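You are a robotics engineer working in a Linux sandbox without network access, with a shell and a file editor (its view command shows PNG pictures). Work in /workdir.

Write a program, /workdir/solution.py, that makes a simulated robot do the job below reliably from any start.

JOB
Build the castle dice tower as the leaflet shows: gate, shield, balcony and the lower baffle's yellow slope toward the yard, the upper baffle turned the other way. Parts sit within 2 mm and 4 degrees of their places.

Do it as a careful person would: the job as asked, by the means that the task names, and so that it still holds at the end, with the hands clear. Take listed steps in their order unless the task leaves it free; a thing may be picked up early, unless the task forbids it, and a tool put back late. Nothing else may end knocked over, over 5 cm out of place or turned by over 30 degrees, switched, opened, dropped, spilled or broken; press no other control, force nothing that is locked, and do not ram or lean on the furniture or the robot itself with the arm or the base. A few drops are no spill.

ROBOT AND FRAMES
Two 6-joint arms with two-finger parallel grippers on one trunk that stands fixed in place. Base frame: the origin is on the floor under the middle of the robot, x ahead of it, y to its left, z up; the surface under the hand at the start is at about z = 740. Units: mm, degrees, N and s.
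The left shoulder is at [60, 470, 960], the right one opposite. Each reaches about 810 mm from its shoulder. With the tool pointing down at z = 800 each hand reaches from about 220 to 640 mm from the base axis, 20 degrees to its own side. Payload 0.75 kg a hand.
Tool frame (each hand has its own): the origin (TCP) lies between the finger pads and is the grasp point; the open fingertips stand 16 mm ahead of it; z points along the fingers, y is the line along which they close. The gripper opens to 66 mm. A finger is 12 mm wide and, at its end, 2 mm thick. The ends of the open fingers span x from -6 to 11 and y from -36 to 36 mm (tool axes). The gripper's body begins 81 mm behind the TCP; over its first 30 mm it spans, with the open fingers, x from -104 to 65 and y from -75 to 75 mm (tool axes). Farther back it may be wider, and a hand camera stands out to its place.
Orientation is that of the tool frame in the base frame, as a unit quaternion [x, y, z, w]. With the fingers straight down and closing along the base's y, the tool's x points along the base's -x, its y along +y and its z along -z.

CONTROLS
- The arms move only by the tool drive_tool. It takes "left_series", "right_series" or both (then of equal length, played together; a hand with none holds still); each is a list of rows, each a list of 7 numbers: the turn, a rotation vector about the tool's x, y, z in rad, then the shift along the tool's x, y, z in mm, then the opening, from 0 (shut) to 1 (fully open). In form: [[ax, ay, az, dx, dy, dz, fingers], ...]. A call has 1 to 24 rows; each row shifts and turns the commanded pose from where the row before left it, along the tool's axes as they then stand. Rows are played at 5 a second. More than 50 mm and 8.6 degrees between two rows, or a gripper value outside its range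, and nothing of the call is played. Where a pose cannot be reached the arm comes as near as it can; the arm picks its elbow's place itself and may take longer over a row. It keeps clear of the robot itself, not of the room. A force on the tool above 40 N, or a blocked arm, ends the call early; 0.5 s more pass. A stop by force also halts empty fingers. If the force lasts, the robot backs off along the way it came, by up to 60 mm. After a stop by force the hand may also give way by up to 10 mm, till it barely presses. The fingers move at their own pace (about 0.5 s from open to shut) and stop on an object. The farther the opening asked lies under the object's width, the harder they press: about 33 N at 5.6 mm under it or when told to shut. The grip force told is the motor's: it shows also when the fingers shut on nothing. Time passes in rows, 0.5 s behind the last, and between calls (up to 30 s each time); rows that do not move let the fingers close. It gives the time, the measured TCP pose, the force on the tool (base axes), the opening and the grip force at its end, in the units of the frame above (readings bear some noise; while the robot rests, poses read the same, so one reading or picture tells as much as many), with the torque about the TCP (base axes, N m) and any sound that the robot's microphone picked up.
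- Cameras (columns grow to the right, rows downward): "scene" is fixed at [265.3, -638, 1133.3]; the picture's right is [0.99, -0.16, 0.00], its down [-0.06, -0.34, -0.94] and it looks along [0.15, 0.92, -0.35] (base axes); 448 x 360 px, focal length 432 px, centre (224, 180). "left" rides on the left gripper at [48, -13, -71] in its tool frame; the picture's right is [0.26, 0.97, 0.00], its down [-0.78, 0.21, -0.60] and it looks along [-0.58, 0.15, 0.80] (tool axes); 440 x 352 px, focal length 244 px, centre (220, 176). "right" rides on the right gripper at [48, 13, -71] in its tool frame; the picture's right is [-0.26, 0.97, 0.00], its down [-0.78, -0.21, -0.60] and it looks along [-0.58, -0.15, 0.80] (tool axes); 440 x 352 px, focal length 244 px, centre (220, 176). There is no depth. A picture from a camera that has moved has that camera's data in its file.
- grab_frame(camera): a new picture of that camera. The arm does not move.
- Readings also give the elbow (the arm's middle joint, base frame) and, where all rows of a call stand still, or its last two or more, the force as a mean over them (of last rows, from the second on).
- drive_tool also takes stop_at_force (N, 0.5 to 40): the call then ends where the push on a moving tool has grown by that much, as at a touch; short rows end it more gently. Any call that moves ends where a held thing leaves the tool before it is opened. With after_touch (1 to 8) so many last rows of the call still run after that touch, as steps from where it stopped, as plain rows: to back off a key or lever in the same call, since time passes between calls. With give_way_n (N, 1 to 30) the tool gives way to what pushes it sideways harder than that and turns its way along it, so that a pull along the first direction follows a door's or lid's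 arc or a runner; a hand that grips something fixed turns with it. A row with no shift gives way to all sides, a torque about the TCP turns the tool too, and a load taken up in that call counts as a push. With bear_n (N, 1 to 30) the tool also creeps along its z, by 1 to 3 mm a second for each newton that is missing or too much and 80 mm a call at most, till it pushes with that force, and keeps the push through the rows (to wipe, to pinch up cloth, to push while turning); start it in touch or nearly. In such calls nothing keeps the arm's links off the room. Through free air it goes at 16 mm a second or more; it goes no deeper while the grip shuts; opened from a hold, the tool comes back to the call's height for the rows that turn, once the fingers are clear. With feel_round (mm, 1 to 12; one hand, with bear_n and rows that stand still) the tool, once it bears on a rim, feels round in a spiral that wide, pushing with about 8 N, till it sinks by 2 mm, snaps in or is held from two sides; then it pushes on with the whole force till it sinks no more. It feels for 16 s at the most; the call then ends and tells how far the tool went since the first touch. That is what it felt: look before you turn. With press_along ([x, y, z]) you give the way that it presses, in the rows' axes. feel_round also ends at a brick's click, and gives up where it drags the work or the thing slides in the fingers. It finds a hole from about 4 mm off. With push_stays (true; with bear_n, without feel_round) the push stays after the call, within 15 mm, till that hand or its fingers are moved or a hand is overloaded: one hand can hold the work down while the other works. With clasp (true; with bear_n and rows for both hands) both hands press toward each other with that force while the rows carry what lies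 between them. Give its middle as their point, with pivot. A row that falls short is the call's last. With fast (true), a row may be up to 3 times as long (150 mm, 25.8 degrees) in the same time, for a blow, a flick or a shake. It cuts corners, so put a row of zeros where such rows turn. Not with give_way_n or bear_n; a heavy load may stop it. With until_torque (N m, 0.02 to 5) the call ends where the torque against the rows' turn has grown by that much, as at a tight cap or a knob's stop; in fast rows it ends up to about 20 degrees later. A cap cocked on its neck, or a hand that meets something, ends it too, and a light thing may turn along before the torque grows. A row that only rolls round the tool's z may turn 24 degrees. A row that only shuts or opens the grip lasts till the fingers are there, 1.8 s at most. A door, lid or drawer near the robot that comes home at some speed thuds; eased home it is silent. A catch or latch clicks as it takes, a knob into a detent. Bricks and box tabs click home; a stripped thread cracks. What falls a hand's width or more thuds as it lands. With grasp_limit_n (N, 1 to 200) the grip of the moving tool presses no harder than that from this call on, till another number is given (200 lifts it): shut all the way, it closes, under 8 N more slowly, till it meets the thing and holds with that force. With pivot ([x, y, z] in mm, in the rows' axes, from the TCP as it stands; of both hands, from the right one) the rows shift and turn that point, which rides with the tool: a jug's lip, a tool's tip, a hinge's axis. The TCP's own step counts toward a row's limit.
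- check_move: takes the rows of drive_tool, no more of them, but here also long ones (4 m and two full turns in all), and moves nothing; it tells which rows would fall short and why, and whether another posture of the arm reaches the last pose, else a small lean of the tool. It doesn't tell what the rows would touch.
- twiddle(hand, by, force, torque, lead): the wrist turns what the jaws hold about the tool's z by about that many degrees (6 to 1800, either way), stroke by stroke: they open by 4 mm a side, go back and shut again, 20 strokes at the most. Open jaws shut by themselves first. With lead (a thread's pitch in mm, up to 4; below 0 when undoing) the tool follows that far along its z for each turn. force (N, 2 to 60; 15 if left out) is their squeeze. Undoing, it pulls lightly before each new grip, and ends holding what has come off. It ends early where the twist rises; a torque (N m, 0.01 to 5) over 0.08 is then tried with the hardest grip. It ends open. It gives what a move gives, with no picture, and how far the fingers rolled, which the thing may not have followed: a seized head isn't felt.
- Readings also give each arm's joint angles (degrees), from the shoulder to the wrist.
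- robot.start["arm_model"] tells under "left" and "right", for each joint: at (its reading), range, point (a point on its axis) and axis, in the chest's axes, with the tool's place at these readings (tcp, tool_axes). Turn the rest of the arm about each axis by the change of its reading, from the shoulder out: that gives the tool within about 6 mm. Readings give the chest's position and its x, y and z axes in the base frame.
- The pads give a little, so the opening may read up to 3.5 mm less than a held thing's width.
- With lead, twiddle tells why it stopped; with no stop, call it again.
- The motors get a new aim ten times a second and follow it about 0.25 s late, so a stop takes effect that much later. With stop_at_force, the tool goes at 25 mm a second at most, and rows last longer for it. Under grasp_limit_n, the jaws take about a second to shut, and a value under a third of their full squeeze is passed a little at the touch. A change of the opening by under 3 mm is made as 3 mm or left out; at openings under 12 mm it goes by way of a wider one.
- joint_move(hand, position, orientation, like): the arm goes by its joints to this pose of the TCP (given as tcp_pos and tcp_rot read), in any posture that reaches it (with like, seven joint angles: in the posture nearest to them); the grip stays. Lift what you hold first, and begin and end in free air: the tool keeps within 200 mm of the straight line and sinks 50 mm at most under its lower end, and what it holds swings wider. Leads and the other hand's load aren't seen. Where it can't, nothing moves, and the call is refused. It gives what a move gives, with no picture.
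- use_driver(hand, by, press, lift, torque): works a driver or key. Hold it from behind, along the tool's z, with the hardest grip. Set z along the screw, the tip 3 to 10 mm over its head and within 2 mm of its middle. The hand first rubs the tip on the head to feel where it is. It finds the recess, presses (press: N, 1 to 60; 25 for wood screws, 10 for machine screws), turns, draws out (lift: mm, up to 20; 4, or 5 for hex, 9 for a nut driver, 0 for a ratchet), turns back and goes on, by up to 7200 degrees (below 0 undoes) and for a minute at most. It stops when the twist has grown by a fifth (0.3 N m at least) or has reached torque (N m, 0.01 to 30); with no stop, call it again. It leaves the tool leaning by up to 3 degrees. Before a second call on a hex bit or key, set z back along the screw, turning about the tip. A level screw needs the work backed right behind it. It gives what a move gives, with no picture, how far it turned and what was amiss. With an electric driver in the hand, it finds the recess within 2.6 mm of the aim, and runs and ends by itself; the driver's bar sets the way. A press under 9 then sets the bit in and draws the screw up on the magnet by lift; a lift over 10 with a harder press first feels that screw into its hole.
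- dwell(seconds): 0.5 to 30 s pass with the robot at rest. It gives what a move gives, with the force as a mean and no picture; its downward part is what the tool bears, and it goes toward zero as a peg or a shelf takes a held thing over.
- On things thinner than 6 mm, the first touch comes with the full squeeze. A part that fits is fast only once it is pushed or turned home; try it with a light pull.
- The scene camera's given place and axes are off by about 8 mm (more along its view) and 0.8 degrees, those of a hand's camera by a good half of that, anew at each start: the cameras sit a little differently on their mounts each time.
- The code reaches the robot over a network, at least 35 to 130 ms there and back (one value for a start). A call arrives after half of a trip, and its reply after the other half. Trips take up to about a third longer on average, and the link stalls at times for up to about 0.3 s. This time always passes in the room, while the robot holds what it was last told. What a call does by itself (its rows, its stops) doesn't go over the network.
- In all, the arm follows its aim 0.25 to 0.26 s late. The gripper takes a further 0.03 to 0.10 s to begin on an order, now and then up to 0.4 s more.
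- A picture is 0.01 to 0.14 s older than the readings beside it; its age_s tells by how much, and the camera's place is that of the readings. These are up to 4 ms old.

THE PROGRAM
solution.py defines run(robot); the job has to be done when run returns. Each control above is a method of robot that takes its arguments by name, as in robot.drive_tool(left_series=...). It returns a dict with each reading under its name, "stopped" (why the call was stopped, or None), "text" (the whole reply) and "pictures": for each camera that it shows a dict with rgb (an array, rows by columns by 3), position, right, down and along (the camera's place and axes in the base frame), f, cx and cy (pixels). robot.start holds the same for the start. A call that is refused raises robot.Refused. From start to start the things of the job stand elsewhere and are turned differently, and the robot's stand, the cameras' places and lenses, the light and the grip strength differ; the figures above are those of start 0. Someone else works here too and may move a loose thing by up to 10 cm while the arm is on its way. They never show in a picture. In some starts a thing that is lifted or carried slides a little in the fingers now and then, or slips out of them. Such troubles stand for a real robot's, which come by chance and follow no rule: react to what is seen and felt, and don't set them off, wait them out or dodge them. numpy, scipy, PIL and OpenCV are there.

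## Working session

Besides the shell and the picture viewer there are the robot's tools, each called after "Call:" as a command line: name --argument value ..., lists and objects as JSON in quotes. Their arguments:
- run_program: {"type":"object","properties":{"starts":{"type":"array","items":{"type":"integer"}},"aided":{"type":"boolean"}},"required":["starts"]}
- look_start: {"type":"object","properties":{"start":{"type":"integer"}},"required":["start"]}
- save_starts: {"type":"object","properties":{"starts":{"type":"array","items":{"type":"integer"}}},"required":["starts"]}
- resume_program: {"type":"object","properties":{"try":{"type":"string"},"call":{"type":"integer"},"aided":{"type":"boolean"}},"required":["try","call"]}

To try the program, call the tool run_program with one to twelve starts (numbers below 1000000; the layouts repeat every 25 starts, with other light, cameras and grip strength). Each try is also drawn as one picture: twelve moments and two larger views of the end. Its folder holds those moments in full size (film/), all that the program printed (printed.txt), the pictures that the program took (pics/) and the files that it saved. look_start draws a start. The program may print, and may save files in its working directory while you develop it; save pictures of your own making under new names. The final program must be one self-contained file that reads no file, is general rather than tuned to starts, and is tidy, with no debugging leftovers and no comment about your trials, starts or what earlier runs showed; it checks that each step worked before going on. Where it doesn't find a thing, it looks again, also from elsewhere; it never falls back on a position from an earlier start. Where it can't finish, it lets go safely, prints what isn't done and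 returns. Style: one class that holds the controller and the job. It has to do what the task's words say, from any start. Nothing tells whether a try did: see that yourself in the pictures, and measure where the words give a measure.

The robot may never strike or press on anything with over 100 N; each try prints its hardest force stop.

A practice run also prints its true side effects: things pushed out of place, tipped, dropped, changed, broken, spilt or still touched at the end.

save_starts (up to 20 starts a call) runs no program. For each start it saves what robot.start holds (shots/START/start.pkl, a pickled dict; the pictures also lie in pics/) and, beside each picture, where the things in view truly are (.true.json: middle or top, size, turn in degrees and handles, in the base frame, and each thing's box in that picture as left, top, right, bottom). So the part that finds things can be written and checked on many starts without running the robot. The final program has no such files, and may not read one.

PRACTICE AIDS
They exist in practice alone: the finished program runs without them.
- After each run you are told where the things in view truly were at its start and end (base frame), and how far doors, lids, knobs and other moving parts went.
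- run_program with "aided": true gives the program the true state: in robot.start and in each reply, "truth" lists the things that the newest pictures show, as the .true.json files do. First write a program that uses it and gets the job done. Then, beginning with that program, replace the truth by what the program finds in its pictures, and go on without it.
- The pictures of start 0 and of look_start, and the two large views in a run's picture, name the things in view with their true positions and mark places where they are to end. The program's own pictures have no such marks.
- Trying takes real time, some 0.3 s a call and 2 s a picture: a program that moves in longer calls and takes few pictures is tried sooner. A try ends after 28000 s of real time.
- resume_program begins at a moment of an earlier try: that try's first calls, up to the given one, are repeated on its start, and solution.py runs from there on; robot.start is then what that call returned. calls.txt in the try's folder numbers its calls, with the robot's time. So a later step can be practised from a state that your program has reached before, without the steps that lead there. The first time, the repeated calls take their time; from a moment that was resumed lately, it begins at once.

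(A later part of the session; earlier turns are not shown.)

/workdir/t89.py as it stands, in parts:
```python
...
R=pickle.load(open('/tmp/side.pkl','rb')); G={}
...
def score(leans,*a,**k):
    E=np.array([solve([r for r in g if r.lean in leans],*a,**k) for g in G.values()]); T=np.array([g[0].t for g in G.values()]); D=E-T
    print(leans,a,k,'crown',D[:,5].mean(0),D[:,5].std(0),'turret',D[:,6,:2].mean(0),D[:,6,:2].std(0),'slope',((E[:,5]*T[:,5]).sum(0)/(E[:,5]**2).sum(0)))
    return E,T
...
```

```bash
cd /workdir && sed -n 330,600p src/g_job.py; cat wrap.py; cat t87.py; cat ed.py; cat sm.sh
```

```text
        if arm.held.quality < 0.2:
            raise Trouble(f"the {body.kind} doesn't lie in the fingers as it should")
        grip.cost -= 1

    def withdraw(self, arm):
        """Takes the hand out from among the parts: a held part straight up, empty fingers back along their length."""
        self.retreat(arm, shift(z=LIFT) @ self.tool(arm) if arm.held else self.tool(arm) @ shift(z=-BACK_OFF))
        if arm.held and self.clearance(arm, arm.q[None], arm.gap, self.obstacles(), arm.held)[0] < 0:
            self.retreat(arm, shift(z=15) @ self.tool(arm))
        arm.engaged = False

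    def let_go(self, arm, T, doubt):
        """Leaves the held part, expected at the pose T, and backs off."""
        held, arm.held = arm.held, None
        body = self.add_body(held.kind, T, doubt)
        self.set_fingers(arm, held.grip.opening)
        self.withdraw(arm)
        return body

    def holds(self, arm):
        """The present grip, allowing for all, part or none of the way the part has turned in it; the table does the rest."""
        held = arm.held
        turned = untwist(inverse(PADS) @ held.T @ inverse(held.grip.held) @ PADS) * [0, 0, 0, 1, 1, 0]
        return [Bag(**vars(held.grip) | dict(held=PADS @ twist(-share * turned) @ inverse(PADS) @ held.T, cost=share * norm(turned)))
                for share in (0, 0.25, 0.5, 1) if share * norm(turned) < 25]

    def leave(self, arm):
        """Lets go of a part that rests on the table and looks where it is."""
        doubt = [8, 8, 4, 4, 4, 20] if arm.held.kind == "yard" else 4
        self.sight(arm, self.let_go(arm, on_table(arm.held.kind, self.tool(arm) @ arm.held.T), ON_TABLE * doubt))

    def somewhere(self, arm):
        """A free pose on the table in which the held part can be left, or else the one that it was taken from."""
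        kind, obstacles = arm.held.kind, self.obstacles()
        spots, costs = self.free_spots(kind, obstacles)
        for rest in RESTS[kind]:
            move = self.plan_move(kind, [(arm, grip) for grip in self.holds(arm)], spots @ rest, costs, obstacles)
            if move:
                return move[2]
        return arm.held.origin

    def put_down(self, arm, T):
        def tool(rise):
            tools = T @ inverse(np.array([grip.held for grip in self.holds(arm)]))
            possible = (tool for tool in tools if self.in_reach(arm, tool) and self.can_take(arm, shift(z=[2]) @ tool, arm.gap, []))
            return shift(z=rise) @ next(possible, tools[-1])

        self.travel(arm, tool(LIFT))
        self.update(self.look(arm))
        if any(distance_to(m, apply(inverse(place) @ T, SKINS[arm.held.kind])).min() < 5 for m, place in self.obstacles()):
            raise Trouble(f"the spot for the {arm.held.kind} has been taken")
        arm.engaged = True
        self.glide(arm, tool(6))
        self.settle(arm, tool(6), arm.held.T, np.array([2, 2, 2.5, 1, 1, 1.5]), 2)
        self.glide(arm, shift(z=-7.5) @ tool(6), 3, False)
        self.leave(arm)

    def slide_yard(self, slide):
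        arm = slide.arm
        self.note(f"sliding the yard with the {arm.side} hand")
        self.grasp(arm, self.tower, slide.grip)
        tools = slide.poses[1:len(slide.tools)] @ inverse(arm.held.T)
        stations = readings_for(arm.side, shift(z=4) @ tools, arm.errors)
        if not self.hints and within_limits(stations).all():
            stations = [arm.q, *stations]
            self.follow(arm, np.vstack([np.linspace(a, b, int(2.5 * self.steps_between(arm, a, b)) + 2)[1:]
                                        for a, b in zip(stations, stations[1:])]), False)
            self.glide(arm, tools[-1], 4, False)
        self.leave(arm)

    def move(self, body, arm, grip, T):
        self.note(f"moving the {body.kind} with the {arm.side} hand")
        self.take(arm, body, grip)
        self.put_down(arm, T)

    def lookout(self, arm, tool):
        """A tool pose near the given one from which the tower's top shows best past the held part."""
        pic, best = Bag(**vars(arm.picture)), (np.inf, shift(z=LIFT) @ tool)
        obstacles, tower = self.obstacles(), self.tower
        for x, y, z in itertools.product((-40, -20, 0, 30), (-45, 0, 45), (22, 45)):
            T = shift(z=z) @ tool @ shift(x, y)
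            if self.can_take(arm, T[None], arm.gap, obstacles, arm.held):
                view = inverse(T @ arm.mount) @ tower.T
                pic.up, count = view[:3, 2], len(tower.members)
                e = outline(pic, [(m, view @ place) for m, place in tower.members] + pic.hand, range(max(0, count - 2), count))
                motion = edge_motion(pic, e, inverse(T @ arm.mount) @ tool @ arm.held.T)
                doubt = np.linalg.inv((motion.T * e.weight / 8) @ motion + np.diag([0.1, 0.1, 0.5, 4, 4, 0.3]))
                best = min(best, (np.trace(doubt[:3, :3]) + (x * x + y * y + z * z) / 300 ** 2, T), key=lambda option: option[0])
        return best[1]

    def tool_for(self, arm, place, rise=0):
        return self.tower.T @ shift(z=rise) @ place @ inverse(arm.held.T)

    def standoff(self, place, T):
        """How high the highest corner of a part at T stands over its place on the tower."""
        miss = untwist(inverse(self.tower.T @ place) @ T)
        return miss[2] + 0.5 * np.abs(miss[3:5]).sum()

    def approach(self, arm, place):
        """Brings the held part just over a place and looks at both once more."""
        for _ in range(3):
            self.glide(arm, self.tool_for(arm, place, 9))
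            self.sight(arm, self.tower)
            if norm(untwist(inverse(self.tool(arm)) @ self.tool_for(arm, place, 9)) * [1, 1, 0.6, 1.5, 1.5, 1.5]) < 5:
                return

    def lead_in(self, arm, place):
        """Dips one corner of the tilted part past its mate and leans it there, which lines up the other corners."""
        way = LEAD_IN[arm.held.kind]
        side = np.sign(apply(inverse(self.tower.T @ place), SHOULDERS[arm.side]) * way.corner)
        corner = shift(*side * way.corner)
        tilted = corner @ turn("y", side[0] * way.tilt[0]) @ turn("x", -side[1] * way.tilt[1]) @ inverse(corner)
        clear, lean = (place @ shift(*way.at + side * offset) @ tilted for offset in (way.clear, way.lean))
        self.approach(arm, clear)
        self.settle(arm, self.tool_for(arm, clear, 8), arm.held.T @ corner, np.array([1.1, 1.1, 3, 1.2, 1.2, 1]), 4)
        for target, free in ((clear, True), (lean, False)):
            self.glide(arm, self.tool_for(arm, target), 3, free)
            self.settle(arm, self.tool_for(arm, target), arm.held.T @ corner, np.array([1.4, 1.4, 1.3, 1.5, 1.5, 1.5]), 3, free)
        if way.dip:
            self.glide(arm, self.tool_for(arm, lean, -way.dip), 1.5, False)
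        level = place @ shift(*np.multiply(way.at, [1, 1, 0]) + side * way.level)
        self.glide(arm, self.tool_for(arm, level, way.at[2] - max(4, way.dip + 1)), 1.5, False)

    def slide_down(self, arm, place):
        """Lets the gate, once it is over the ramp, down along the ramp's back onto the courtyard."""
        self.glide(arm, self.tool_for(arm, place @ shift(y=0.5), 13), 2, False)
        self.sight(arm, self.tower)
        if self.standoff(place, self.tool(arm) @ arm.held.T) < 22:
            place = place @ shift(y=-0.8)
            self.glide(arm, self.tool_for(arm, place, 8), 3, False)
            self.settle(arm, self.tool_for(arm, place, 8), arm.held.T, np.array([1.2, 0.8, 3, 1.2, 1.2, 1]), 3, False)
            self.glide(arm, self.tool_for(arm, place, -1.5), 1.5, False)

    def slip_on(self, arm, place, attempt):
        """Aims the turret closely, on a small spiral from one attempt to the next, and lowers it by the shoulder alone."""
        place = place @ pose(apply(turn("z", 137.5 * attempt), [0.8 * attempt ** 0.3, 0, 0]))
        self.approach(arm, place @ shift(z=6))
        self.settle(arm, self.tool_for(arm, place, 11), arm.held.T, np.array([0.5, 0.5, 2, 2, 2, 20]), 10)
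        angle = np.degrees(13 / norm(self.tool(arm)[:2, 3] - SHOULDERS[arm.side][:2]))
        self.follow(arm, arm.q + np.linspace(0, 1, 7)[1:, None] * [0, angle, 0, 0, 0, 0], False)

    def seat(self, arm, place):
        """Lowers the held part into its place; gives whether it went in."""
        kind = arm.held.kind
        over = 21 if kind == "gate" else 2
        self.travel(arm, self.lookout(arm, self.tool_for(arm, place, over)))
        self.sight(arm, self.tower)
        arm.engaged = True
        for attempt in range(12 if kind == "turret" else 6):
            if norm(untwist(arm.held.T @ inverse(arm.held.grip.held))[3:]) > 16:
                break
            self.glide(arm, self.tool_for(arm, place, over + 17))
            if kind == "turret":
                self.slip_on(arm, place, attempt)
            else:
                self.lead_in(arm, place)
            self.loosen(self.tower, ON_TABLE * 1.5)
            if kind == "gate":
                self.slide_down(arm, place)
            if 2.5 < self.standoff(place, self.tool(arm) @ arm.held.T) < 8:
                self.glide(arm, self.tool_for(arm, place, -2.5), 1.5, False)
            self.observe(self.look(arm), self.tower)
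            self.loosen(self.tower, ON_TABLE * 2)  # it may spring back when the load is off
            if self.standoff(place, self.tool(arm) @ arm.held.T) < PROUD[kind]:
                return True
        return False

    def build_on(self, body, arm, grip, place):
        self.note(f"putting the {body.kind} on with the {arm.side} hand")
        self.take(arm, body, grip)
        tower = self.tower
        if not self.seat(arm, place):
            if len(tower.members) > 1:
                self.recover()
                _, below = tower.members.pop()
                self.check_seat(arm, self.add_body(STEPS[body.step - 1][0], tower.T @ below, ON_TOWER), below, (90, -90))
            raise Trouble(f"the {body.kind} doesn't go in")
        self.check_seat(arm, self.let_go(arm, tower.T @ place, ON_TOWER), place, (None, 90, -90))

    def check_seat(self, arm, body, place, sides):
        """Counts a part in with the tower once it is seen in its place, from above (None) or from a side."""
        tower = self.tower
        for side in sides:
            if side:
                arm, T = self.vantage(tower.T @ place @ turn("z", side) @ shift(z=10), 0.75)
                self.set_fingers(arm, 66)
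                self.travel(arm, T)
                self.reset(body, tower.T @ place, ON_TOWER)
            pic = self.look(arm)
            verdicts = {self.observe(pic, tower), self.observe(pic, body)}
            miss = untwist(inverse(tower.T @ place) @ body.T)
            if verdicts == {"found"} and norm(miss[:2]) < 2.5 and self.standoff(place, body.T) < 3.5:
                self.forget(body)
                tower.members.append((MODELS[body.kind], place @ twist(np.clip(miss, -0.5, 0.5) * [1, 1, 0, 0, 0, 1])))
                return
        raise Trouble(f"the {body.kind} doesn't sit right")

    # ------------------------------------------------------------ the job

    def begin(self):
        for arm in self.arms.values():
            self.take_aim(arm)
        self.survey()

    def done(self):
        return any(len(body.members) > len(STEPS) for body in self.bodies)

    def recover(self):
        """Brings both hands into a known state, empty and clear of the parts."""
        for arm in self.arms.values():
            if arm.aim is None:
                self.take_aim(arm)
            if arm.held and self.slipped(arm):
                self.hints.append((self.tool(arm) @ arm.held.T)[:3, 3])
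                self.fallen |= {arm.held.kind} - {"yard"}
                arm.held = None
            if not arm.held and arm.opening == 0:
                self.set_fingers(arm, 24 if arm.gap < 12 else 66)
            if arm.held and arm.held.kind == "yard":
                self.leave(arm)
            if arm.engaged:
                self.withdraw(arm)
            if arm.held:
                self.put_down(arm, self.somewhere(arm))

    def can_go_on(self):
        return "yard" not in self.missing() and not self.tower.lost and bool(self.loose(STEPS[len(self.tower.members) - 1][0]))

    def advance(self):
        self.recover()
        if self.doubtful():
            self.peek(self.doubtful()[0])
        elif self.hints and not self.all_there() or not self.can_go_on():
            self.look_again()
        else:
            self.hints = []
            self.next_action()()

    def attempt(self, action):
        try:
            action()
            return True
        except (Trouble, self.robot.Refused, ValueError, cv2.error) as trouble:
            self.note(str(trouble))
            return False

    def work(self):
        troubles = 0
        for _ in range(80):
            if self.done() or troubles >= 20:
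                break
            troubles += not self.attempt(self.advance if self.backdrop is not None else self.begin)
        self.finish()

    def finish(self):
        if not any(self.attempt(self.recover) for _ in range(3)):
            self.note("a hand isn't clear")
        for arm in self.arms.values():
            self.attempt(lambda: self.park(arm))
        built = max([len(body.members) - 1 for body in self.bodies], default=0)
        print("Not done: " + ", ".join(kind for kind, _ in STEPS[built:]) if built < len(STEPS) else "The tower is built.")


def run(robot):
    Castle(robot).work()
# development wrapper: logs, checkpoints, resume
import os,sys,pickle,time,json,traceback,copyreg,io,linecache
os.environ['OMP_NUM_THREADS']=os.environ['OPENBLAS_NUM_THREADS']='1'
from h import *
linecache.getline(C.__file__,1)
ALL={**MODELS,**{('f',k):v for k,v in FINGERS.items()}}
class P(pickle.Pickler):
    def persistent_id(s,o):
        for k,v in ALL.items():
            if o is v: return k
        if isinstance(o,(Rob,io.IOBase)): return 'x'
class U(pickle.Unpickler):
    def persistent_load(s,k): return ALL.get(k)
def thin(pic):
    d={k:v for k,v in vars(pic).items() if k not in('rgb','tint','odds')}; return Bag(**d)
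def fatten(pic):
    vars(pic).update(vars(make_picture(pic.shot,pic.arm.table))); return pic
def dump(c,f):
    pics=c.pictures; ap={s:getattr(a,'picture',None) for s,a in c.arms.items()}
    c.pictures=[thin(p) for p in pics]
    for s,a in c.arms.items(): a.picture=thin(ap[s]) if ap[s] else None
    with open(f,'wb') as o: P(o).dump(vars(c))
    c.pictures=pics
    for s,a in c.arms.items(): a.picture=ap[s]
def undump(f,cls=None):
    c=object.__new__(cls or Castle); vars(c).update(U(open(f,'rb')).load())
    for p in c.pictures+[a.picture for a in c.arms.values() if a.picture]: fatten(p)
    return c
class Rob:
    def __init__(s,r,n=0): s.r=r; s.n=n; s.start=r.start; s.Refused=r.Refused; s.truth=None; s.drop=0; s.last=r.start
    def __getattr__(s,k):
        f=getattr(s.r,k)
        def g(**a):
            s.n+=1
            if k=='drive_tool' and s.drop:
                rows=list(a.values())[0]
                if len(rows)>6:
                    i=np.random.randint(0,len(rows)-5)
                    for r in rows[i:i+3]: r[6]=min(1,(s.drop+5)/66)
                    s.drop=0
            o=f(**a)
            if k=='grab_frame': s.truth=o.get('truth')
            else: s.last=o
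            return o
        return g
def F(v): return ' '.join(str(np.round(x,2)) if not isinstance(x,str) else x for x in v)
class Dev(Castle):
    def trace(s,*v): print(f'  [{s.robot.n} {s.clock:.0f}s]',F(v),file=s.log,flush=True)
    def note(s,t): print(f'[{s.robot.n} {s.clock:.0f}s {time.time()-s.t0:.0f}r]',t,file=s.log,flush=True)
    def look(s,arm):
        pic=s.snap(arm); s.k+=1
        # state before the picture is used, for replay
        keep=s.pictures; s.pictures=[]; maps=s.backdrop,s.room,s.headroom; s.backdrop=s.room=s.headroom=None
        s.raw=pic; s.truth=s.robot.truth; dump(s,f'look{s.k:03d}.pkl'); s.pictures=keep; s.backdrop,s.room,s.headroom=maps; s.raw=None
        before=arm.held.T if arm.held else None
        s.develop(pic); s.trace(f'look{s.k}',*(['held',arm.held.quality,untwist(arm.held.T@inverse(before))] if arm.held else []))
        return pic
    def observe(s,pic,body):
        m=s.measure(pic,body)
        if m.verdict=='found': s.absorb(m)
        if s.k and (getattr(s,'focus',None)==body.slot or m.verdict=='absent' or m.verdict=='found' and (getattr(s,'focus',None) is None or np.abs(m.offset[:3]).max()>3)):
            s.trace('    ',body.kind,m.verdict,*([m.fit.quality,m.match.score/max(1,m.match.visible),int(m.fit.length),m.offset] if getattr(m,'fit',None) else []))
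        return m.verdict
    def sight(s,arm,body):
        s.focus=body.slot
        try: return super().sight(arm,body)
        finally: s.focus=None
    def settle(s,arm,T,point,slack,tries,free=True):
        n=s.robot.n; e0=untwist(inverse(T@point)@s.tool(arm)@point); r=super().settle(arm,T,point,slack,tries,free)
        s.trace('  settle',s.robot.n-n,e0,'>',untwist(inverse(T@point)@s.tool(arm)@point),r); return r
    def seat(s,arm,place):
        s.perched=getattr(s,'perched',[]); n=len(s.tower.members)
        if n not in s.perched and np.random.rand()<s.cfg.get('perch',0):
            s.perched.append(n); T0=s.tool_for(arm,place)
            for i in range(50):
                p=apply(s.tower.T,[np.random.uniform(-75,75),np.random.uniform(-100,100),0]); d=p-(s.tower.T@place)[:3,3]
                zs=[z for z in range(25,220,5) if s.can_take(arm,(shift(d[0],d[1],d[2]+z)@T0)[None],arm.gap,s.obstacles(),arm.held)]
                if zs: break
            s.travel(arm,shift(d[0],d[1],d[2]+zs[0]+15)@T0); s.note(f'PERCH {apply(inverse(s.tower.T),p)[:2].round()} {zs[0]+15}')
            s.robot.drive_tool(**{arm.side+'_series':[[0]*6+[min(1,(arm.gap+6)/66)]]*3}); s.play(arm,[arm.aim]*4)
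        for i in range(s.repeat*(arm.held.kind in s.cfg.get('kinds',STOCK))):
            super().seat(arm,place); s.withdraw(arm)
        return super().seat(arm,place)
    def lead_in(s,arm,place):
        V=s.cfg.get('variants',{}).get(arm.held.kind)
        if V:
            s.nv=getattr(s,'nv',os.getpid())+1; vars(LEAD_IN[arm.held.kind]).update(V[s.nv%len(V)]); s.trace('VAR',s.nv%len(V))
        super().lead_in(arm,place)
    def standoff(s,place,T):
        f=sys._getframe(1)
        if f.f_code.co_name=='seat' and 'PROUD' in linecache.getline(f.f_code.co_filename,f.f_lineno): s.trace('TRY',f.f_locals['kind'])
        s.trace('standoff',untwist(inverse(s.tower.T@place)@T)); return super().standoff(place,T)
    def take(s,arm,body,grip):
        super().take(arm,body,grip)
        s.drops=getattr(s,'drops',[])
        if s.drops.count(body.kind)<1 and np.random.rand()<s.cfg.get('drop',{}).get(body.kind,0):
            s.drops.append(body.kind); s.robot.drop=arm.gap; s.note('DROP')
    def advance(s):
        dump(s,f'ck{s.robot.n:04d}.pkl'); super().advance()
def run(robot):
    cfg=json.load(open('/workdir/cfg.json')); rob=Rob(robot); t0=time.time()
    if robot.start['clock']>0.5:
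        c=undump(cfg['resume'],Dev); rob.n=int(cfg['resume'][-8:-4]); c.robot=rob; c.read(robot.start); c.resumed=True
    else: c=Dev(rob); c.k=0; c.resumed=False; c.room=None
    c.log=open('log.txt','w'); c.t0=t0; c.cfg=cfg; np.random.seed(os.getpid()); c.repeat=cfg.get('repeat',0)
    try: exec(open('/workdir/drive.py').read(),{**globals(),'c':c,'cfg':cfg})
    except Exception: traceback.print_exc(file=c.log); print(traceback.format_exc()[-300:])
    dump(c,f'ck{rob.n:04d}.pkl'); c.note('end'); print('calls',rob.n,'real %.0f'%(time.time()-t0),'members',[len(b.members) for b in c.bodies if b.kind=='yard'])
from lk import *
import re
def equations(c,pic,W=20,tilt=0.1):
    """normal equations for the offsets of members 2.. (x,y,yaw each) from one picture"""
    tw=c.tower; m=c.measure(pic,tw)
    if m.verdict!='found': return None
    T0=inverse(c.camera(pic))@tw.T; T=m.fit.T; n=len(tw.members)
    e=outline(pic,[(MODELS['yard'],T)]+[(MODELS[k],T@p) for k,p in STEPS]+pic.hand,[0,*range(2,n)])
    AX=shift(y=RIM_Y); mo=edge_motion(pic,e,T@AX); ev=evidence(pic,e,5)
    A=np.c_[mo,np.hstack([mo[:,[0,1,5]]*(e.thing>=k)[:,None] for k in range(2,n)])]
    mean=np.r_[untwist(inverse(T@AX)@T0@AX),np.zeros(21)]
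    prior=np.diag(np.r_[2,2,2,tilt,tilt,1,np.full(21,0.35)]**-2.); d=np.zeros(27)
    for width in (1.5,1.2,0.9,0.7):
        at,found=nearest_peaks(*ev,A@d,width); w=A.T*(found*e.weight/W)
        d=np.linalg.solve(w@A+prior,w@at+prior@mean)
    return d[6:].reshape(7,3).cumsum(0), np.linalg.inv(w@A+prior)[6:,6:],d
def sides(run):
    L=open(f'runs/{run}/log.txt').read(); return [(int(k),int(cy),s,int(l)) for k,cy,s,l in re.findall(r'SIDE (\d+) (\d+) (\w+) (\d+)',L)]
if __name__=='__main__':
  run=sys.argv[1]
  for k,cy,s,l in sides(run):
    c,pic=getlook(run,k); ks=dict(tposes(c.truth)); t=(inverse(ks['yard'])@ks['crown'])[:2,3]-[0,32]
    print(cy,s,l,t,*[equations(c,pic,20,tl)[0][5] for tl in(0.1,1)],equations(c,pic)[0][6])
def sub(f,a,b):
    f='/workdir/src/'+f; s=open(f).read(); assert a in s,(f,a); open(f,'w').write(s.replace(a,b))
def cut(f,a,b,new):
    f='/workdir/src/'+f; s=open(f).read(); i=s.index(a); j=s.index(b,i) if b else len(s); open(f,'w').write(s[:i]+new+s[j:])
D,E,M,G,K,B='d_vis.py','e_est.py','f_move.py','g_job.py','c_kin.py','b_shapes.py'
#!/bin/bash
# summary of runs: sm.sh 017
for d in /workdir/runs/$1_start*; do echo "== $d"; grep -v "^  \|found" $d/log.txt | sed 's/ with the / /; s/ hand$//; s/putting the /+/; s/moving the /mv /; s/: stopped in row \([0-9]*\).*/ r\1/; s/ on / /' | awk '{printf "%s | ", $0} END {print ""}' | sed 's/\[\([0-9]*\) [0-9]*s [0-9]*r\]/\1/g' | cut -c1-1500; done
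```

```bash
cd /workdir && ls -la /tmp/side.pkl && cat lk.py h.py && cat > t90.py <<'E'
from t89 import *
print(len(G))
for leans in ((30,),(10,30),(20,30,42)):
  for sw in (0,0.1,0.5): E,T=score(leans,5,0.15,swell=sw)
E,T=score((30,),5,0.15)
for (k,g),e,t in zip(G.items(),E,T): print(k,len([r for r in g if r.lean==30]),np.degrees(np.arctan2(g[0].R[1,0],g[0].R[0,0])).round(),e[5],t[5],e[6,:2],t[6,:2])
E
python t90.py; nproc
```

```text
-rw-r--r-- 1 agent agent 249519992 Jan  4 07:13 /tmp/side.pkl
# lk.py run out scale cols [-r] k... : overlays of logged looks (state replayed: held part refitted)
from wrap import *
def getlook(run,k):
    c=undump(f'/workdir/runs/{run}/look{int(k):03d}.pkl'); pic=c.raw; c.develop(pic); return c,pic
if __name__=='__main__':
    run,out,sc,cols=sys.argv[1:5]; ims=[]; sc=float(sc)
    for k in sys.argv[5:]:
        raw=k.endswith('r'); c,pic=getlook(run,k.rstrip('r'))
        scene=c.scenery(pic)+pic.hand[2:]; n=len(scene); scene+=pic.hand[:2]
        if raw: im=cv2.rotate(cv2.resize((255*(pic.rgb[:,:,::-1]/255.)**0.75).astype(np.uint8),None,fx=sc,fy=sc,interpolation=cv2.INTER_CUBIC),cv2.ROTATE_180)
        else: im=draw(pic,scene,range(n),sc,None)
        im=np.ascontiguousarray(im); cv2.putText(im,k,(5,18),0,0.6,(0,255,255),2); ims.append(im)
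    cols=int(cols)
    while len(ims)%cols: ims.append(ims[0]*0)
    cv2.imwrite(out,np.vstack([np.hstack(ims[i:i+cols]) for i in range(0,len(ims),cols)]))
import os
os.environ['OMP_NUM_THREADS']=os.environ['OPENBLAS_NUM_THREADS']='1'
import pickle,json,glob,time,sys
import castle as C
from castle import *
cv2.setNumThreads(1)
np.set_printoptions(suppress=True,precision=2,linewidth=200)
NAME={'castle courtyard':'yard','beige ramp':'ramp','gate storey':'gate','baffle floor':'baffle','shield storey':'shield','balcony storey':'balcony','battlements':'crown','red roofed turret':'turret'}
def tposes(things):
    out=[]
    for t in things:
        if t['name'] in NAME:
            n=NAME[t['name']]
            out.append((n,shift(*t['centre'][:2],t['foot_top_z'][0])@turn('z',t['yaw'])@shift(y=4.5*(n=='balcony'))))
    return out
def truth(s):
    th={}
    for f in glob.glob(f'/workdir/shots/{s%25}/pics/*.true.json'):
        for t in json.load(open(f))['things']: th[(t['name'],tuple(t['centre']))]=t
    return tposes(th.values())
def draw(pic,scene,wanted,scale=3,pad=14,gamma=0.75):
    e=outline(pic,scene,wanted)
    im=(255*(np.asarray(pic.rgb)[:,:,::-1]/255.)**gamma).astype(np.uint8)
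    im=cv2.resize(im,None,fx=scale,fy=scale,interpolation=cv2.INTER_CUBIC)
    for u in (e.pixel+0.5)*scale-0.5: cv2.circle(im,(int(round(u[0]*4)),int(round(u[1]*4))),4,(255,0,255),-1,cv2.LINE_AA,2)
    if pad is not None and len(e.pixel):
        lo=np.maximum((e.pixel.min(0)-pad)*scale,0).astype(int); hi=((e.pixel.max(0)+pad)*scale).astype(int)
        im=im[lo[1]:hi[1],lo[0]:hi[0]]
    return cv2.rotate(im,cv2.ROTATE_180)
from vis import tile
def load(s,run='008'):
    L=pickle.load(open(f'/workdir/runs/{run}_start{s}/log.pkl','rb')); c=Castle(Bag(start=None)); pics=[]
    for side,arm in c.arms.items():
        ls=[l for l in L if l['cam']==side]
        arm.table=table_colour([l['pic'] for l in ls])
        top=dict(ls[0]['pic'],rgb=np.max([l['pic']['rgb'] for l in ls],0))
        arm.mount=find_mount(make_picture(top,arm.table),side,66)
        for l in ls:
            pic=make_picture(l['pic'],arm.table); pic.arm=arm; pic.rgb=l['pic']['rgb']; r=l['read']
            pic.q=joints_for(side,pose(r[side+'_tcp_pos'],Rotation.from_quat(r[side+'_tcp_rot']).as_matrix()))
            pic.hand=[(FINGERS[k],inverse(arm.mount)@shift(y=k*33)) for k in(1,-1)]; pic.hand_mask=covered(pic,pic.hand)
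            pics.append(pic)
    return c,pics
38
(30,) (5, 0.15) {'swell': 0} crown [-0.3  -0.07 -0.04] [0.39 0.2  0.36] turret [-0.15 -0.18] [0.47 0.29] slope [1.14 1.04 0.87]
(30,) (5, 0.15) {'swell': 0.1} crown [-0.3  -0.07 -0.04] [0.4  0.21 0.36] turret [-0.17 -0.19] [0.47 0.29] slope [1.16 1.05 0.86]
(30,) (5, 0.15) {'swell': 0.5} crown [-0.3  -0.06 -0.04] [0.4  0.21 0.36] turret [-0.17 -0.19] [0.47 0.29] slope [1.17 1.05 0.85]
(10, 30) (5, 0.15) {'swell': 0} crown [-0.31  0.04 -0.01] [0.4  0.22 0.34] turret [-0.15 -0.14] [0.51 0.31] slope [1.17 1.06 0.89]
(10, 30) (5, 0.15) {'swell': 0.1} crown [-0.31  0.04 -0.01] [0.4  0.22 0.34] turret [-0.16 -0.14] [0.51 0.32] slope [1.19 1.07 0.88]
(10, 30) (5, 0.15) {'swell': 0.5} crown [-0.32  0.05 -0.01] [0.4  0.22 0.34] turret [-0.17 -0.14] [0.51 0.32] slope [1.19 1.07 0.88]
(20, 30, 42) (5, 0.15) {'swell': 0} crown [-0.3 -0.  -0. ] [0.37 0.22 0.36] turret [-0.1  -0.17] [0.47 0.3 ] slope [1.12 1.06 0.82]
(20, 30, 42) (5, 0.15) {'swell': 0.1} crown [-0.32  0.   -0.  ] [0.37 0.22 0.36] turret [-0.12 -0.18] [0.48 0.31] slope [1.14 1.07 0.8 ]
(20, 30, 42) (5, 0.15) {'swell': 0.5} crown [-0.32  0.   -0.  ] [0.38 0.22 0.36] turret [-0.13 -0.18] [0.48 0.32] slope [1.15 1.08 0.8 ]
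(30,) (5, 0.15) {} crown [-0.3  -0.07 -0.04] [0.39 0.2  0.36] turret [-0.15 -0.18] [0.47 0.29] slope [1.14 1.04 0.87]
('046_start250', 0) 2 129.0 [ 0.73 -0.8  -0.02] [ 1.74 -1.3   0.03] [ 1.38 -1.03] [ 1.98 -1.51]
('046_start250', 1) 2 129.0 [-1.58 -0.73 -0.18] [-0.77 -0.63 -0.23] [-1.14 -1.06] [-0.21 -0.88]
('046_start250', 2) 2 130.0 [ 0.19 -0.07 -0.28] [ 0.89 -0.05 -0.18] [ 0.88 -0.52] [ 1.36 -0.4 ]
('047_start37', 0) 2 -8.0 [ 0.66 -0.52  0.4 ] [ 1.05 -0.69  0.89] [ 0.78 -0.94] [ 0.92 -0.73]
('047_start37', 1) 2 -8.0 [ 0.6  -0.66  0.46] [ 1.05 -0.69  0.89] [ 0.6  -0.99] [ 0.92 -0.73]
('047_start37', 2) 2 -8.0 [0.35 0.18 0.45] [0.94 0.05 0.93] [ 0.39 -0.06] [0.75 0.2 ]
('047_start38', 0) 2 59.0 [ 0.81  0.04 -0.14] [ 0.81  0.38 -0.2 ] [ 1.18 -0.11] [1.31 0.17]
('047_start38', 1) 2 59.0 [ 0.63 -0.74 -0.16] [ 0.47 -0.61 -1.03] [ 1.08 -1.15] [ 1.15 -1.24]
('047_start38', 2) 2 59.0 [ 0.1  -0.24 -0.11] [ 0.1   0.05 -0.51] [ 0.32 -0.56] [ 0.51 -0.31]
('047_start39', 0) 2 -10.0 [ 1.17 -1.38 -0.35] [ 1.7  -1.35  0.05] [ 1.67 -1.91] [ 1.9  -1.61]
('047_start39', 1) 2 -10.0 [-1.   -0.57 -0.31] [-0.78 -0.34 -0.14] [-0.61 -0.95] [-0.44 -0.79]
('047_start40', 0) 2 -9.0 [-0.02  0.55  0.05] [-0.33  0.56  0.13] [0.09 0.38] [-0.49  0.49]
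('047_start40', 1) 2 -9.0 [ 0.95  0.98 -0.12] [0.85 1.14 0.01] [1.45 0.56] [1.18 1.21]
('047_start40', 2) 2 -9.0 [ 1.43  0.38 -0.03] [1.48 0.46 0.05] [ 1.83 -0.07] [1.62 0.35]
('047_start41', 0) 2 170.0 [-0.34  0.28  0.63] [0.39 0.42 0.54] [-0.15 -0.07] [0.48 0.58]
('047_start41', 1) 2 170.0 [ 0.37 -1.26  0.44] [ 1.24 -0.97  0.08] [ 0.69 -1.64] [ 1.22 -1.06]
('047_start41', 2) 2 170.0 [-1.3  -0.23  0.2 ] [-0.67  0.15 -0.08] [-0.98 -0.41] [-0.4  -0.05]
('047_start42', 0) 2 179.0 [ 0.02  0.41 -0.24] [ 0.41  0.11 -0.05] [0.6  0.02] [ 0.64 -0.06]
('047_start42', 1) 2 179.0 [-0.26  0.14 -0.26] [-0.33  0.33 -0.21] [ 0.5  -0.27] [ 0.28 -0.  ]
('047_start42', 2) 2 180.0 [-0.6   0.22 -0.35] [-0.61  0.29 -0.08] [-0.01 -0.19] [-0.43  0.03]
('047_start43', 0) 2 -139.0 [0.45 0.51 0.11] [ 0.35  0.69 -0.08] [0.9  0.42] [0.63 0.81]
('047_start43', 1) 2 -139.0 [-0.45 -0.21  0.16] [-0.57 -0.41 -0.04] [-0.31 -0.6 ] [-0.59 -0.58]
('047_start43', 2) 2 -139.0 [ 0.13 -0.19  0.2 ] [ 0.65 -0.11 -0.11] [ 0.43 -0.44] [ 0.85 -0.38]
('047_start44', 0) 2 81.0 [-0.22 -0.18  0.05] [ 0.16 -0.33  0.52] [-0.14 -0.34] [ 0.22 -0.28]
('047_start44', 1) 2 81.0 [ 1.23  0.76 -0.  ] [1.32 0.96 0.56] [1.47 0.88] [1.46 1.17]
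('047_start44', 2) 2 81.0 [ 0.66 -0.23  0.01] [ 1.24 -0.08  1.01] [ 0.9  -0.36] [0.89 0.1 ]
('047_start45', 0) 2 -170.0 [-0.74 -0.17  0.23] [-0.79 -0.11  0.78] [-0.44 -0.38] [-1.19 -0.18]
('047_start45', 1) 2 -170.0 [-1.06 -0.55 -0.21] [-1.49 -0.4  -0.19] [-0.63 -0.95] [-1.34 -0.55]
('047_start45', 2) 2 -170.0 [ 0.1  -1.19 -0.11] [-0.49 -0.87 -0.24] [ 0.74 -1.59] [-0.33 -1.37]
('047_start46', 0) 2 71.0 [-0.19  0.64  0.77] [-0.06  0.7   0.6 ] [-0.59  0.88] [-0.3  0.9]
('047_start46', 1) 2 71.0 [-0.64 -1.36  0.44] [-0.54 -1.61 -0.18] [-0.72 -1.61] [-0.27 -2.16]
('047_start46', 2) 2 71.0 [-0.2  -0.06  0.42] [0.21 0.02 0.  ] [-0.09 -0.01] [ 0.18 -0.08]
('047_start47', 0) 2 90.0 [ 0.32 -1.05  0.38] [ 0.49 -1.06  0.56] [ 0.63 -1.1 ] [ 0.5  -1.15]
('047_start47', 1) 2 90.0 [ 0.56 -0.75  0.13] [ 1.43 -1.02 -0.02] [ 0.71 -0.77] [ 1.7  -1.25]
('047_start47', 2) 2 90.0 [-0.1   0.38 -0.24] [ 0.43  0.45 -0.09] [ 0.24 -0.06] [0.68 0.08]
('047_start48', 0) 2 11.0 [1.01 0.44 0.1 ] [ 1.74  0.41 -0.08] [1.39 0.31] [2.17 0.22]
('047_start48', 1) 2 11.0 [ 1.1   0.62 -0.12] [ 1.87  1.14 -0.06] [1.56 0.39] [2.33 1.14]
('047_start48', 2) 2 11.0 [ 0.28  0.31 -0.33] [ 0.76  0.58 -0.1 ] [ 0.58 -0.04] [1.15 0.39]
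2
```

```bash
cd /workdir && cat t84.py; python t84.py 2>&1 | tail -30
```

```text
from wrap import *
rows=[]
for d in sorted(glob.glob('runs/0[34]*_start*')):
    fs=sorted(glob.glob(d+'/look*.pkl'))
    if not fs: continue
    for f in fs[::-1][:3]:
        try: tr=U(open(f,'rb')).load()['truth']
        except Exception: continue
        P=tposes(tr or []); ks=dict(P)
        if 'yard' in ks and 'crown' in ks and abs(ks['crown'][2,3]-884)<2:
            Y=ks['yard']; o=[]
            for k,place in STEPS[1:]:
                c=[untwist(inverse(Y@shift(*place[:3,3]))@T) for n,T in P if n==k and abs(T[2,3]-740-place[2,3])<3]
                o.append(c[0][:2] if c else [np.nan]*2)
            rows.append((d,np.array(o),Y)); break
O=np.array([r[1] for r in rows]); print(len(O))
print('yard frame mean',np.nanmean(O,0).T,'\nsd',np.nanstd(O,0).T)
W=np.array([r[1]@r[2][:2,:2].T for r in rows]); print('base frame mean',np.nanmean(W,0).T,'\nsd',np.nanstd(W,0).T)
print('share >2',np.nanmean(norm(O)>2,0)); print(np.sort(norm(O[:,5]))[-12:],np.sort(np.nan_to_num(norm(O[:,6])))[-12:])
print(tr[0])
70
yard frame mean [[ 0.07  0.03  0.16  0.19  0.09  0.12  0.38]
 [-0.23 -0.27 -0.26 -0.14 -0.06 -0.03 -0.39]] 
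sd [[0.51 0.59 0.66 0.78 0.88 1.01 1.15]
 [0.51 0.53 0.57 0.69 0.81 0.78 0.95]]
base frame mean [[0.2  0.28 0.27 0.3  0.28 0.08 0.1 ]
 [0.17 0.12 0.22 0.18 0.13 0.01 0.17]] 
sd [[0.51 0.55 0.66 0.75 0.87 0.95 1.13]
 [0.49 0.55 0.54 0.68 0.77 0.85 1.1 ]]
share >2 [0.   0.   0.01 0.03 0.09 0.11 0.21]
[1.8  1.82 1.97 1.97 2.02 2.08 2.15 2.19 2.27 2.33 2.46 2.72] [2.01 2.15 2.29 2.4  2.4  2.42 2.47 2.81 2.96 2.97 3.04 3.59]
{'name': 'castle courtyard', 'centre': [298.0, -31.0, 754.0], 'size': [96.0, 152.0, 29.0], 'yaw': 10.0, 'tilt': 0, 'foot_top_z': [740.0, 769.0]}
```

```bash
cd /workdir && cat > t90.py <<'E'
from t89 import *
for leans in ((10,),(30,),(42,)):
  E,T=score(leans,5,0.15); print((E-T).mean(0).T,'\n',(E-T).std(0).T,'\nE mean',E.mean(0).T)
E
python t90.py
```

```text
(10,) (5, 0.15) {} crown [-0.31  0.22 -0.01] [0.53 0.33 0.32] turret [-0.25  0.11] [0.66 0.46] slope [1.24 0.97 0.99]
[[-0.07 -0.13 -0.18 -0.2  -0.24 -0.31 -0.25]
 [ 0.01  0.02  0.03  0.12  0.12  0.22  0.11]
 [ 0.02  0.04  0.04  0.03  0.01 -0.01 -0.08]] 
 [[0.13 0.23 0.31 0.37 0.44 0.53 0.66]
 [0.18 0.22 0.23 0.26 0.32 0.33 0.46]
 [0.1  0.15 0.22 0.27 0.31 0.32 0.36]] 
E mean [[ 0.04  0.05  0.06  0.09  0.1   0.13  0.36]
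 [-0.   -0.    0.02  0.13  0.12  0.12 -0.14]
 [ 0.04  0.08  0.12  0.13  0.12  0.08 -0.08]]
(30,) (5, 0.15) {} crown [-0.3  -0.07 -0.04] [0.39 0.2  0.36] turret [-0.15 -0.18] [0.47 0.29] slope [1.14 1.04 0.87]
[[-0.04 -0.1  -0.17 -0.21 -0.26 -0.3  -0.15]
 [-0.11 -0.12 -0.17 -0.13 -0.14 -0.07 -0.18]
 [-0.01 -0.01 -0.02 -0.04 -0.04 -0.04 -0.12]] 
 [[0.15 0.2  0.28 0.27 0.34 0.39 0.47]
 [0.17 0.18 0.16 0.17 0.19 0.2  0.29]
 [0.11 0.17 0.25 0.3  0.33 0.36 0.38]] 
E mean [[ 0.07  0.09  0.07  0.08  0.09  0.14  0.45]
 [-0.12 -0.14 -0.17 -0.13 -0.14 -0.17 -0.43]
 [ 0.01  0.03  0.06  0.07  0.06  0.05 -0.13]]
(42,) (5, 0.15) {} crown [-0.33  0.06 -0.05] [0.5  0.32 0.36] turret [-0.27  0.  ] [0.56 0.43] slope [1.15 1.03 0.89]
[[-0.05 -0.11 -0.19 -0.24 -0.28 -0.33 -0.27]
 [-0.06 -0.06 -0.07 -0.03 -0.01  0.06  0.  ]
 [-0.02 -0.04 -0.05 -0.05 -0.04 -0.05 -0.09]] 
 [[0.15 0.24 0.35 0.38 0.43 0.5  0.56]
 [0.18 0.2  0.22 0.25 0.28 0.32 0.43]
 [0.1  0.15 0.22 0.29 0.33 0.36 0.4 ]] 
E mean [[ 0.06  0.07  0.05  0.05  0.07  0.1   0.34]
 [-0.08 -0.08 -0.07 -0.02 -0.01 -0.03 -0.25]
 [ 0.01  0.01  0.03  0.05  0.06  0.05 -0.09]]
```

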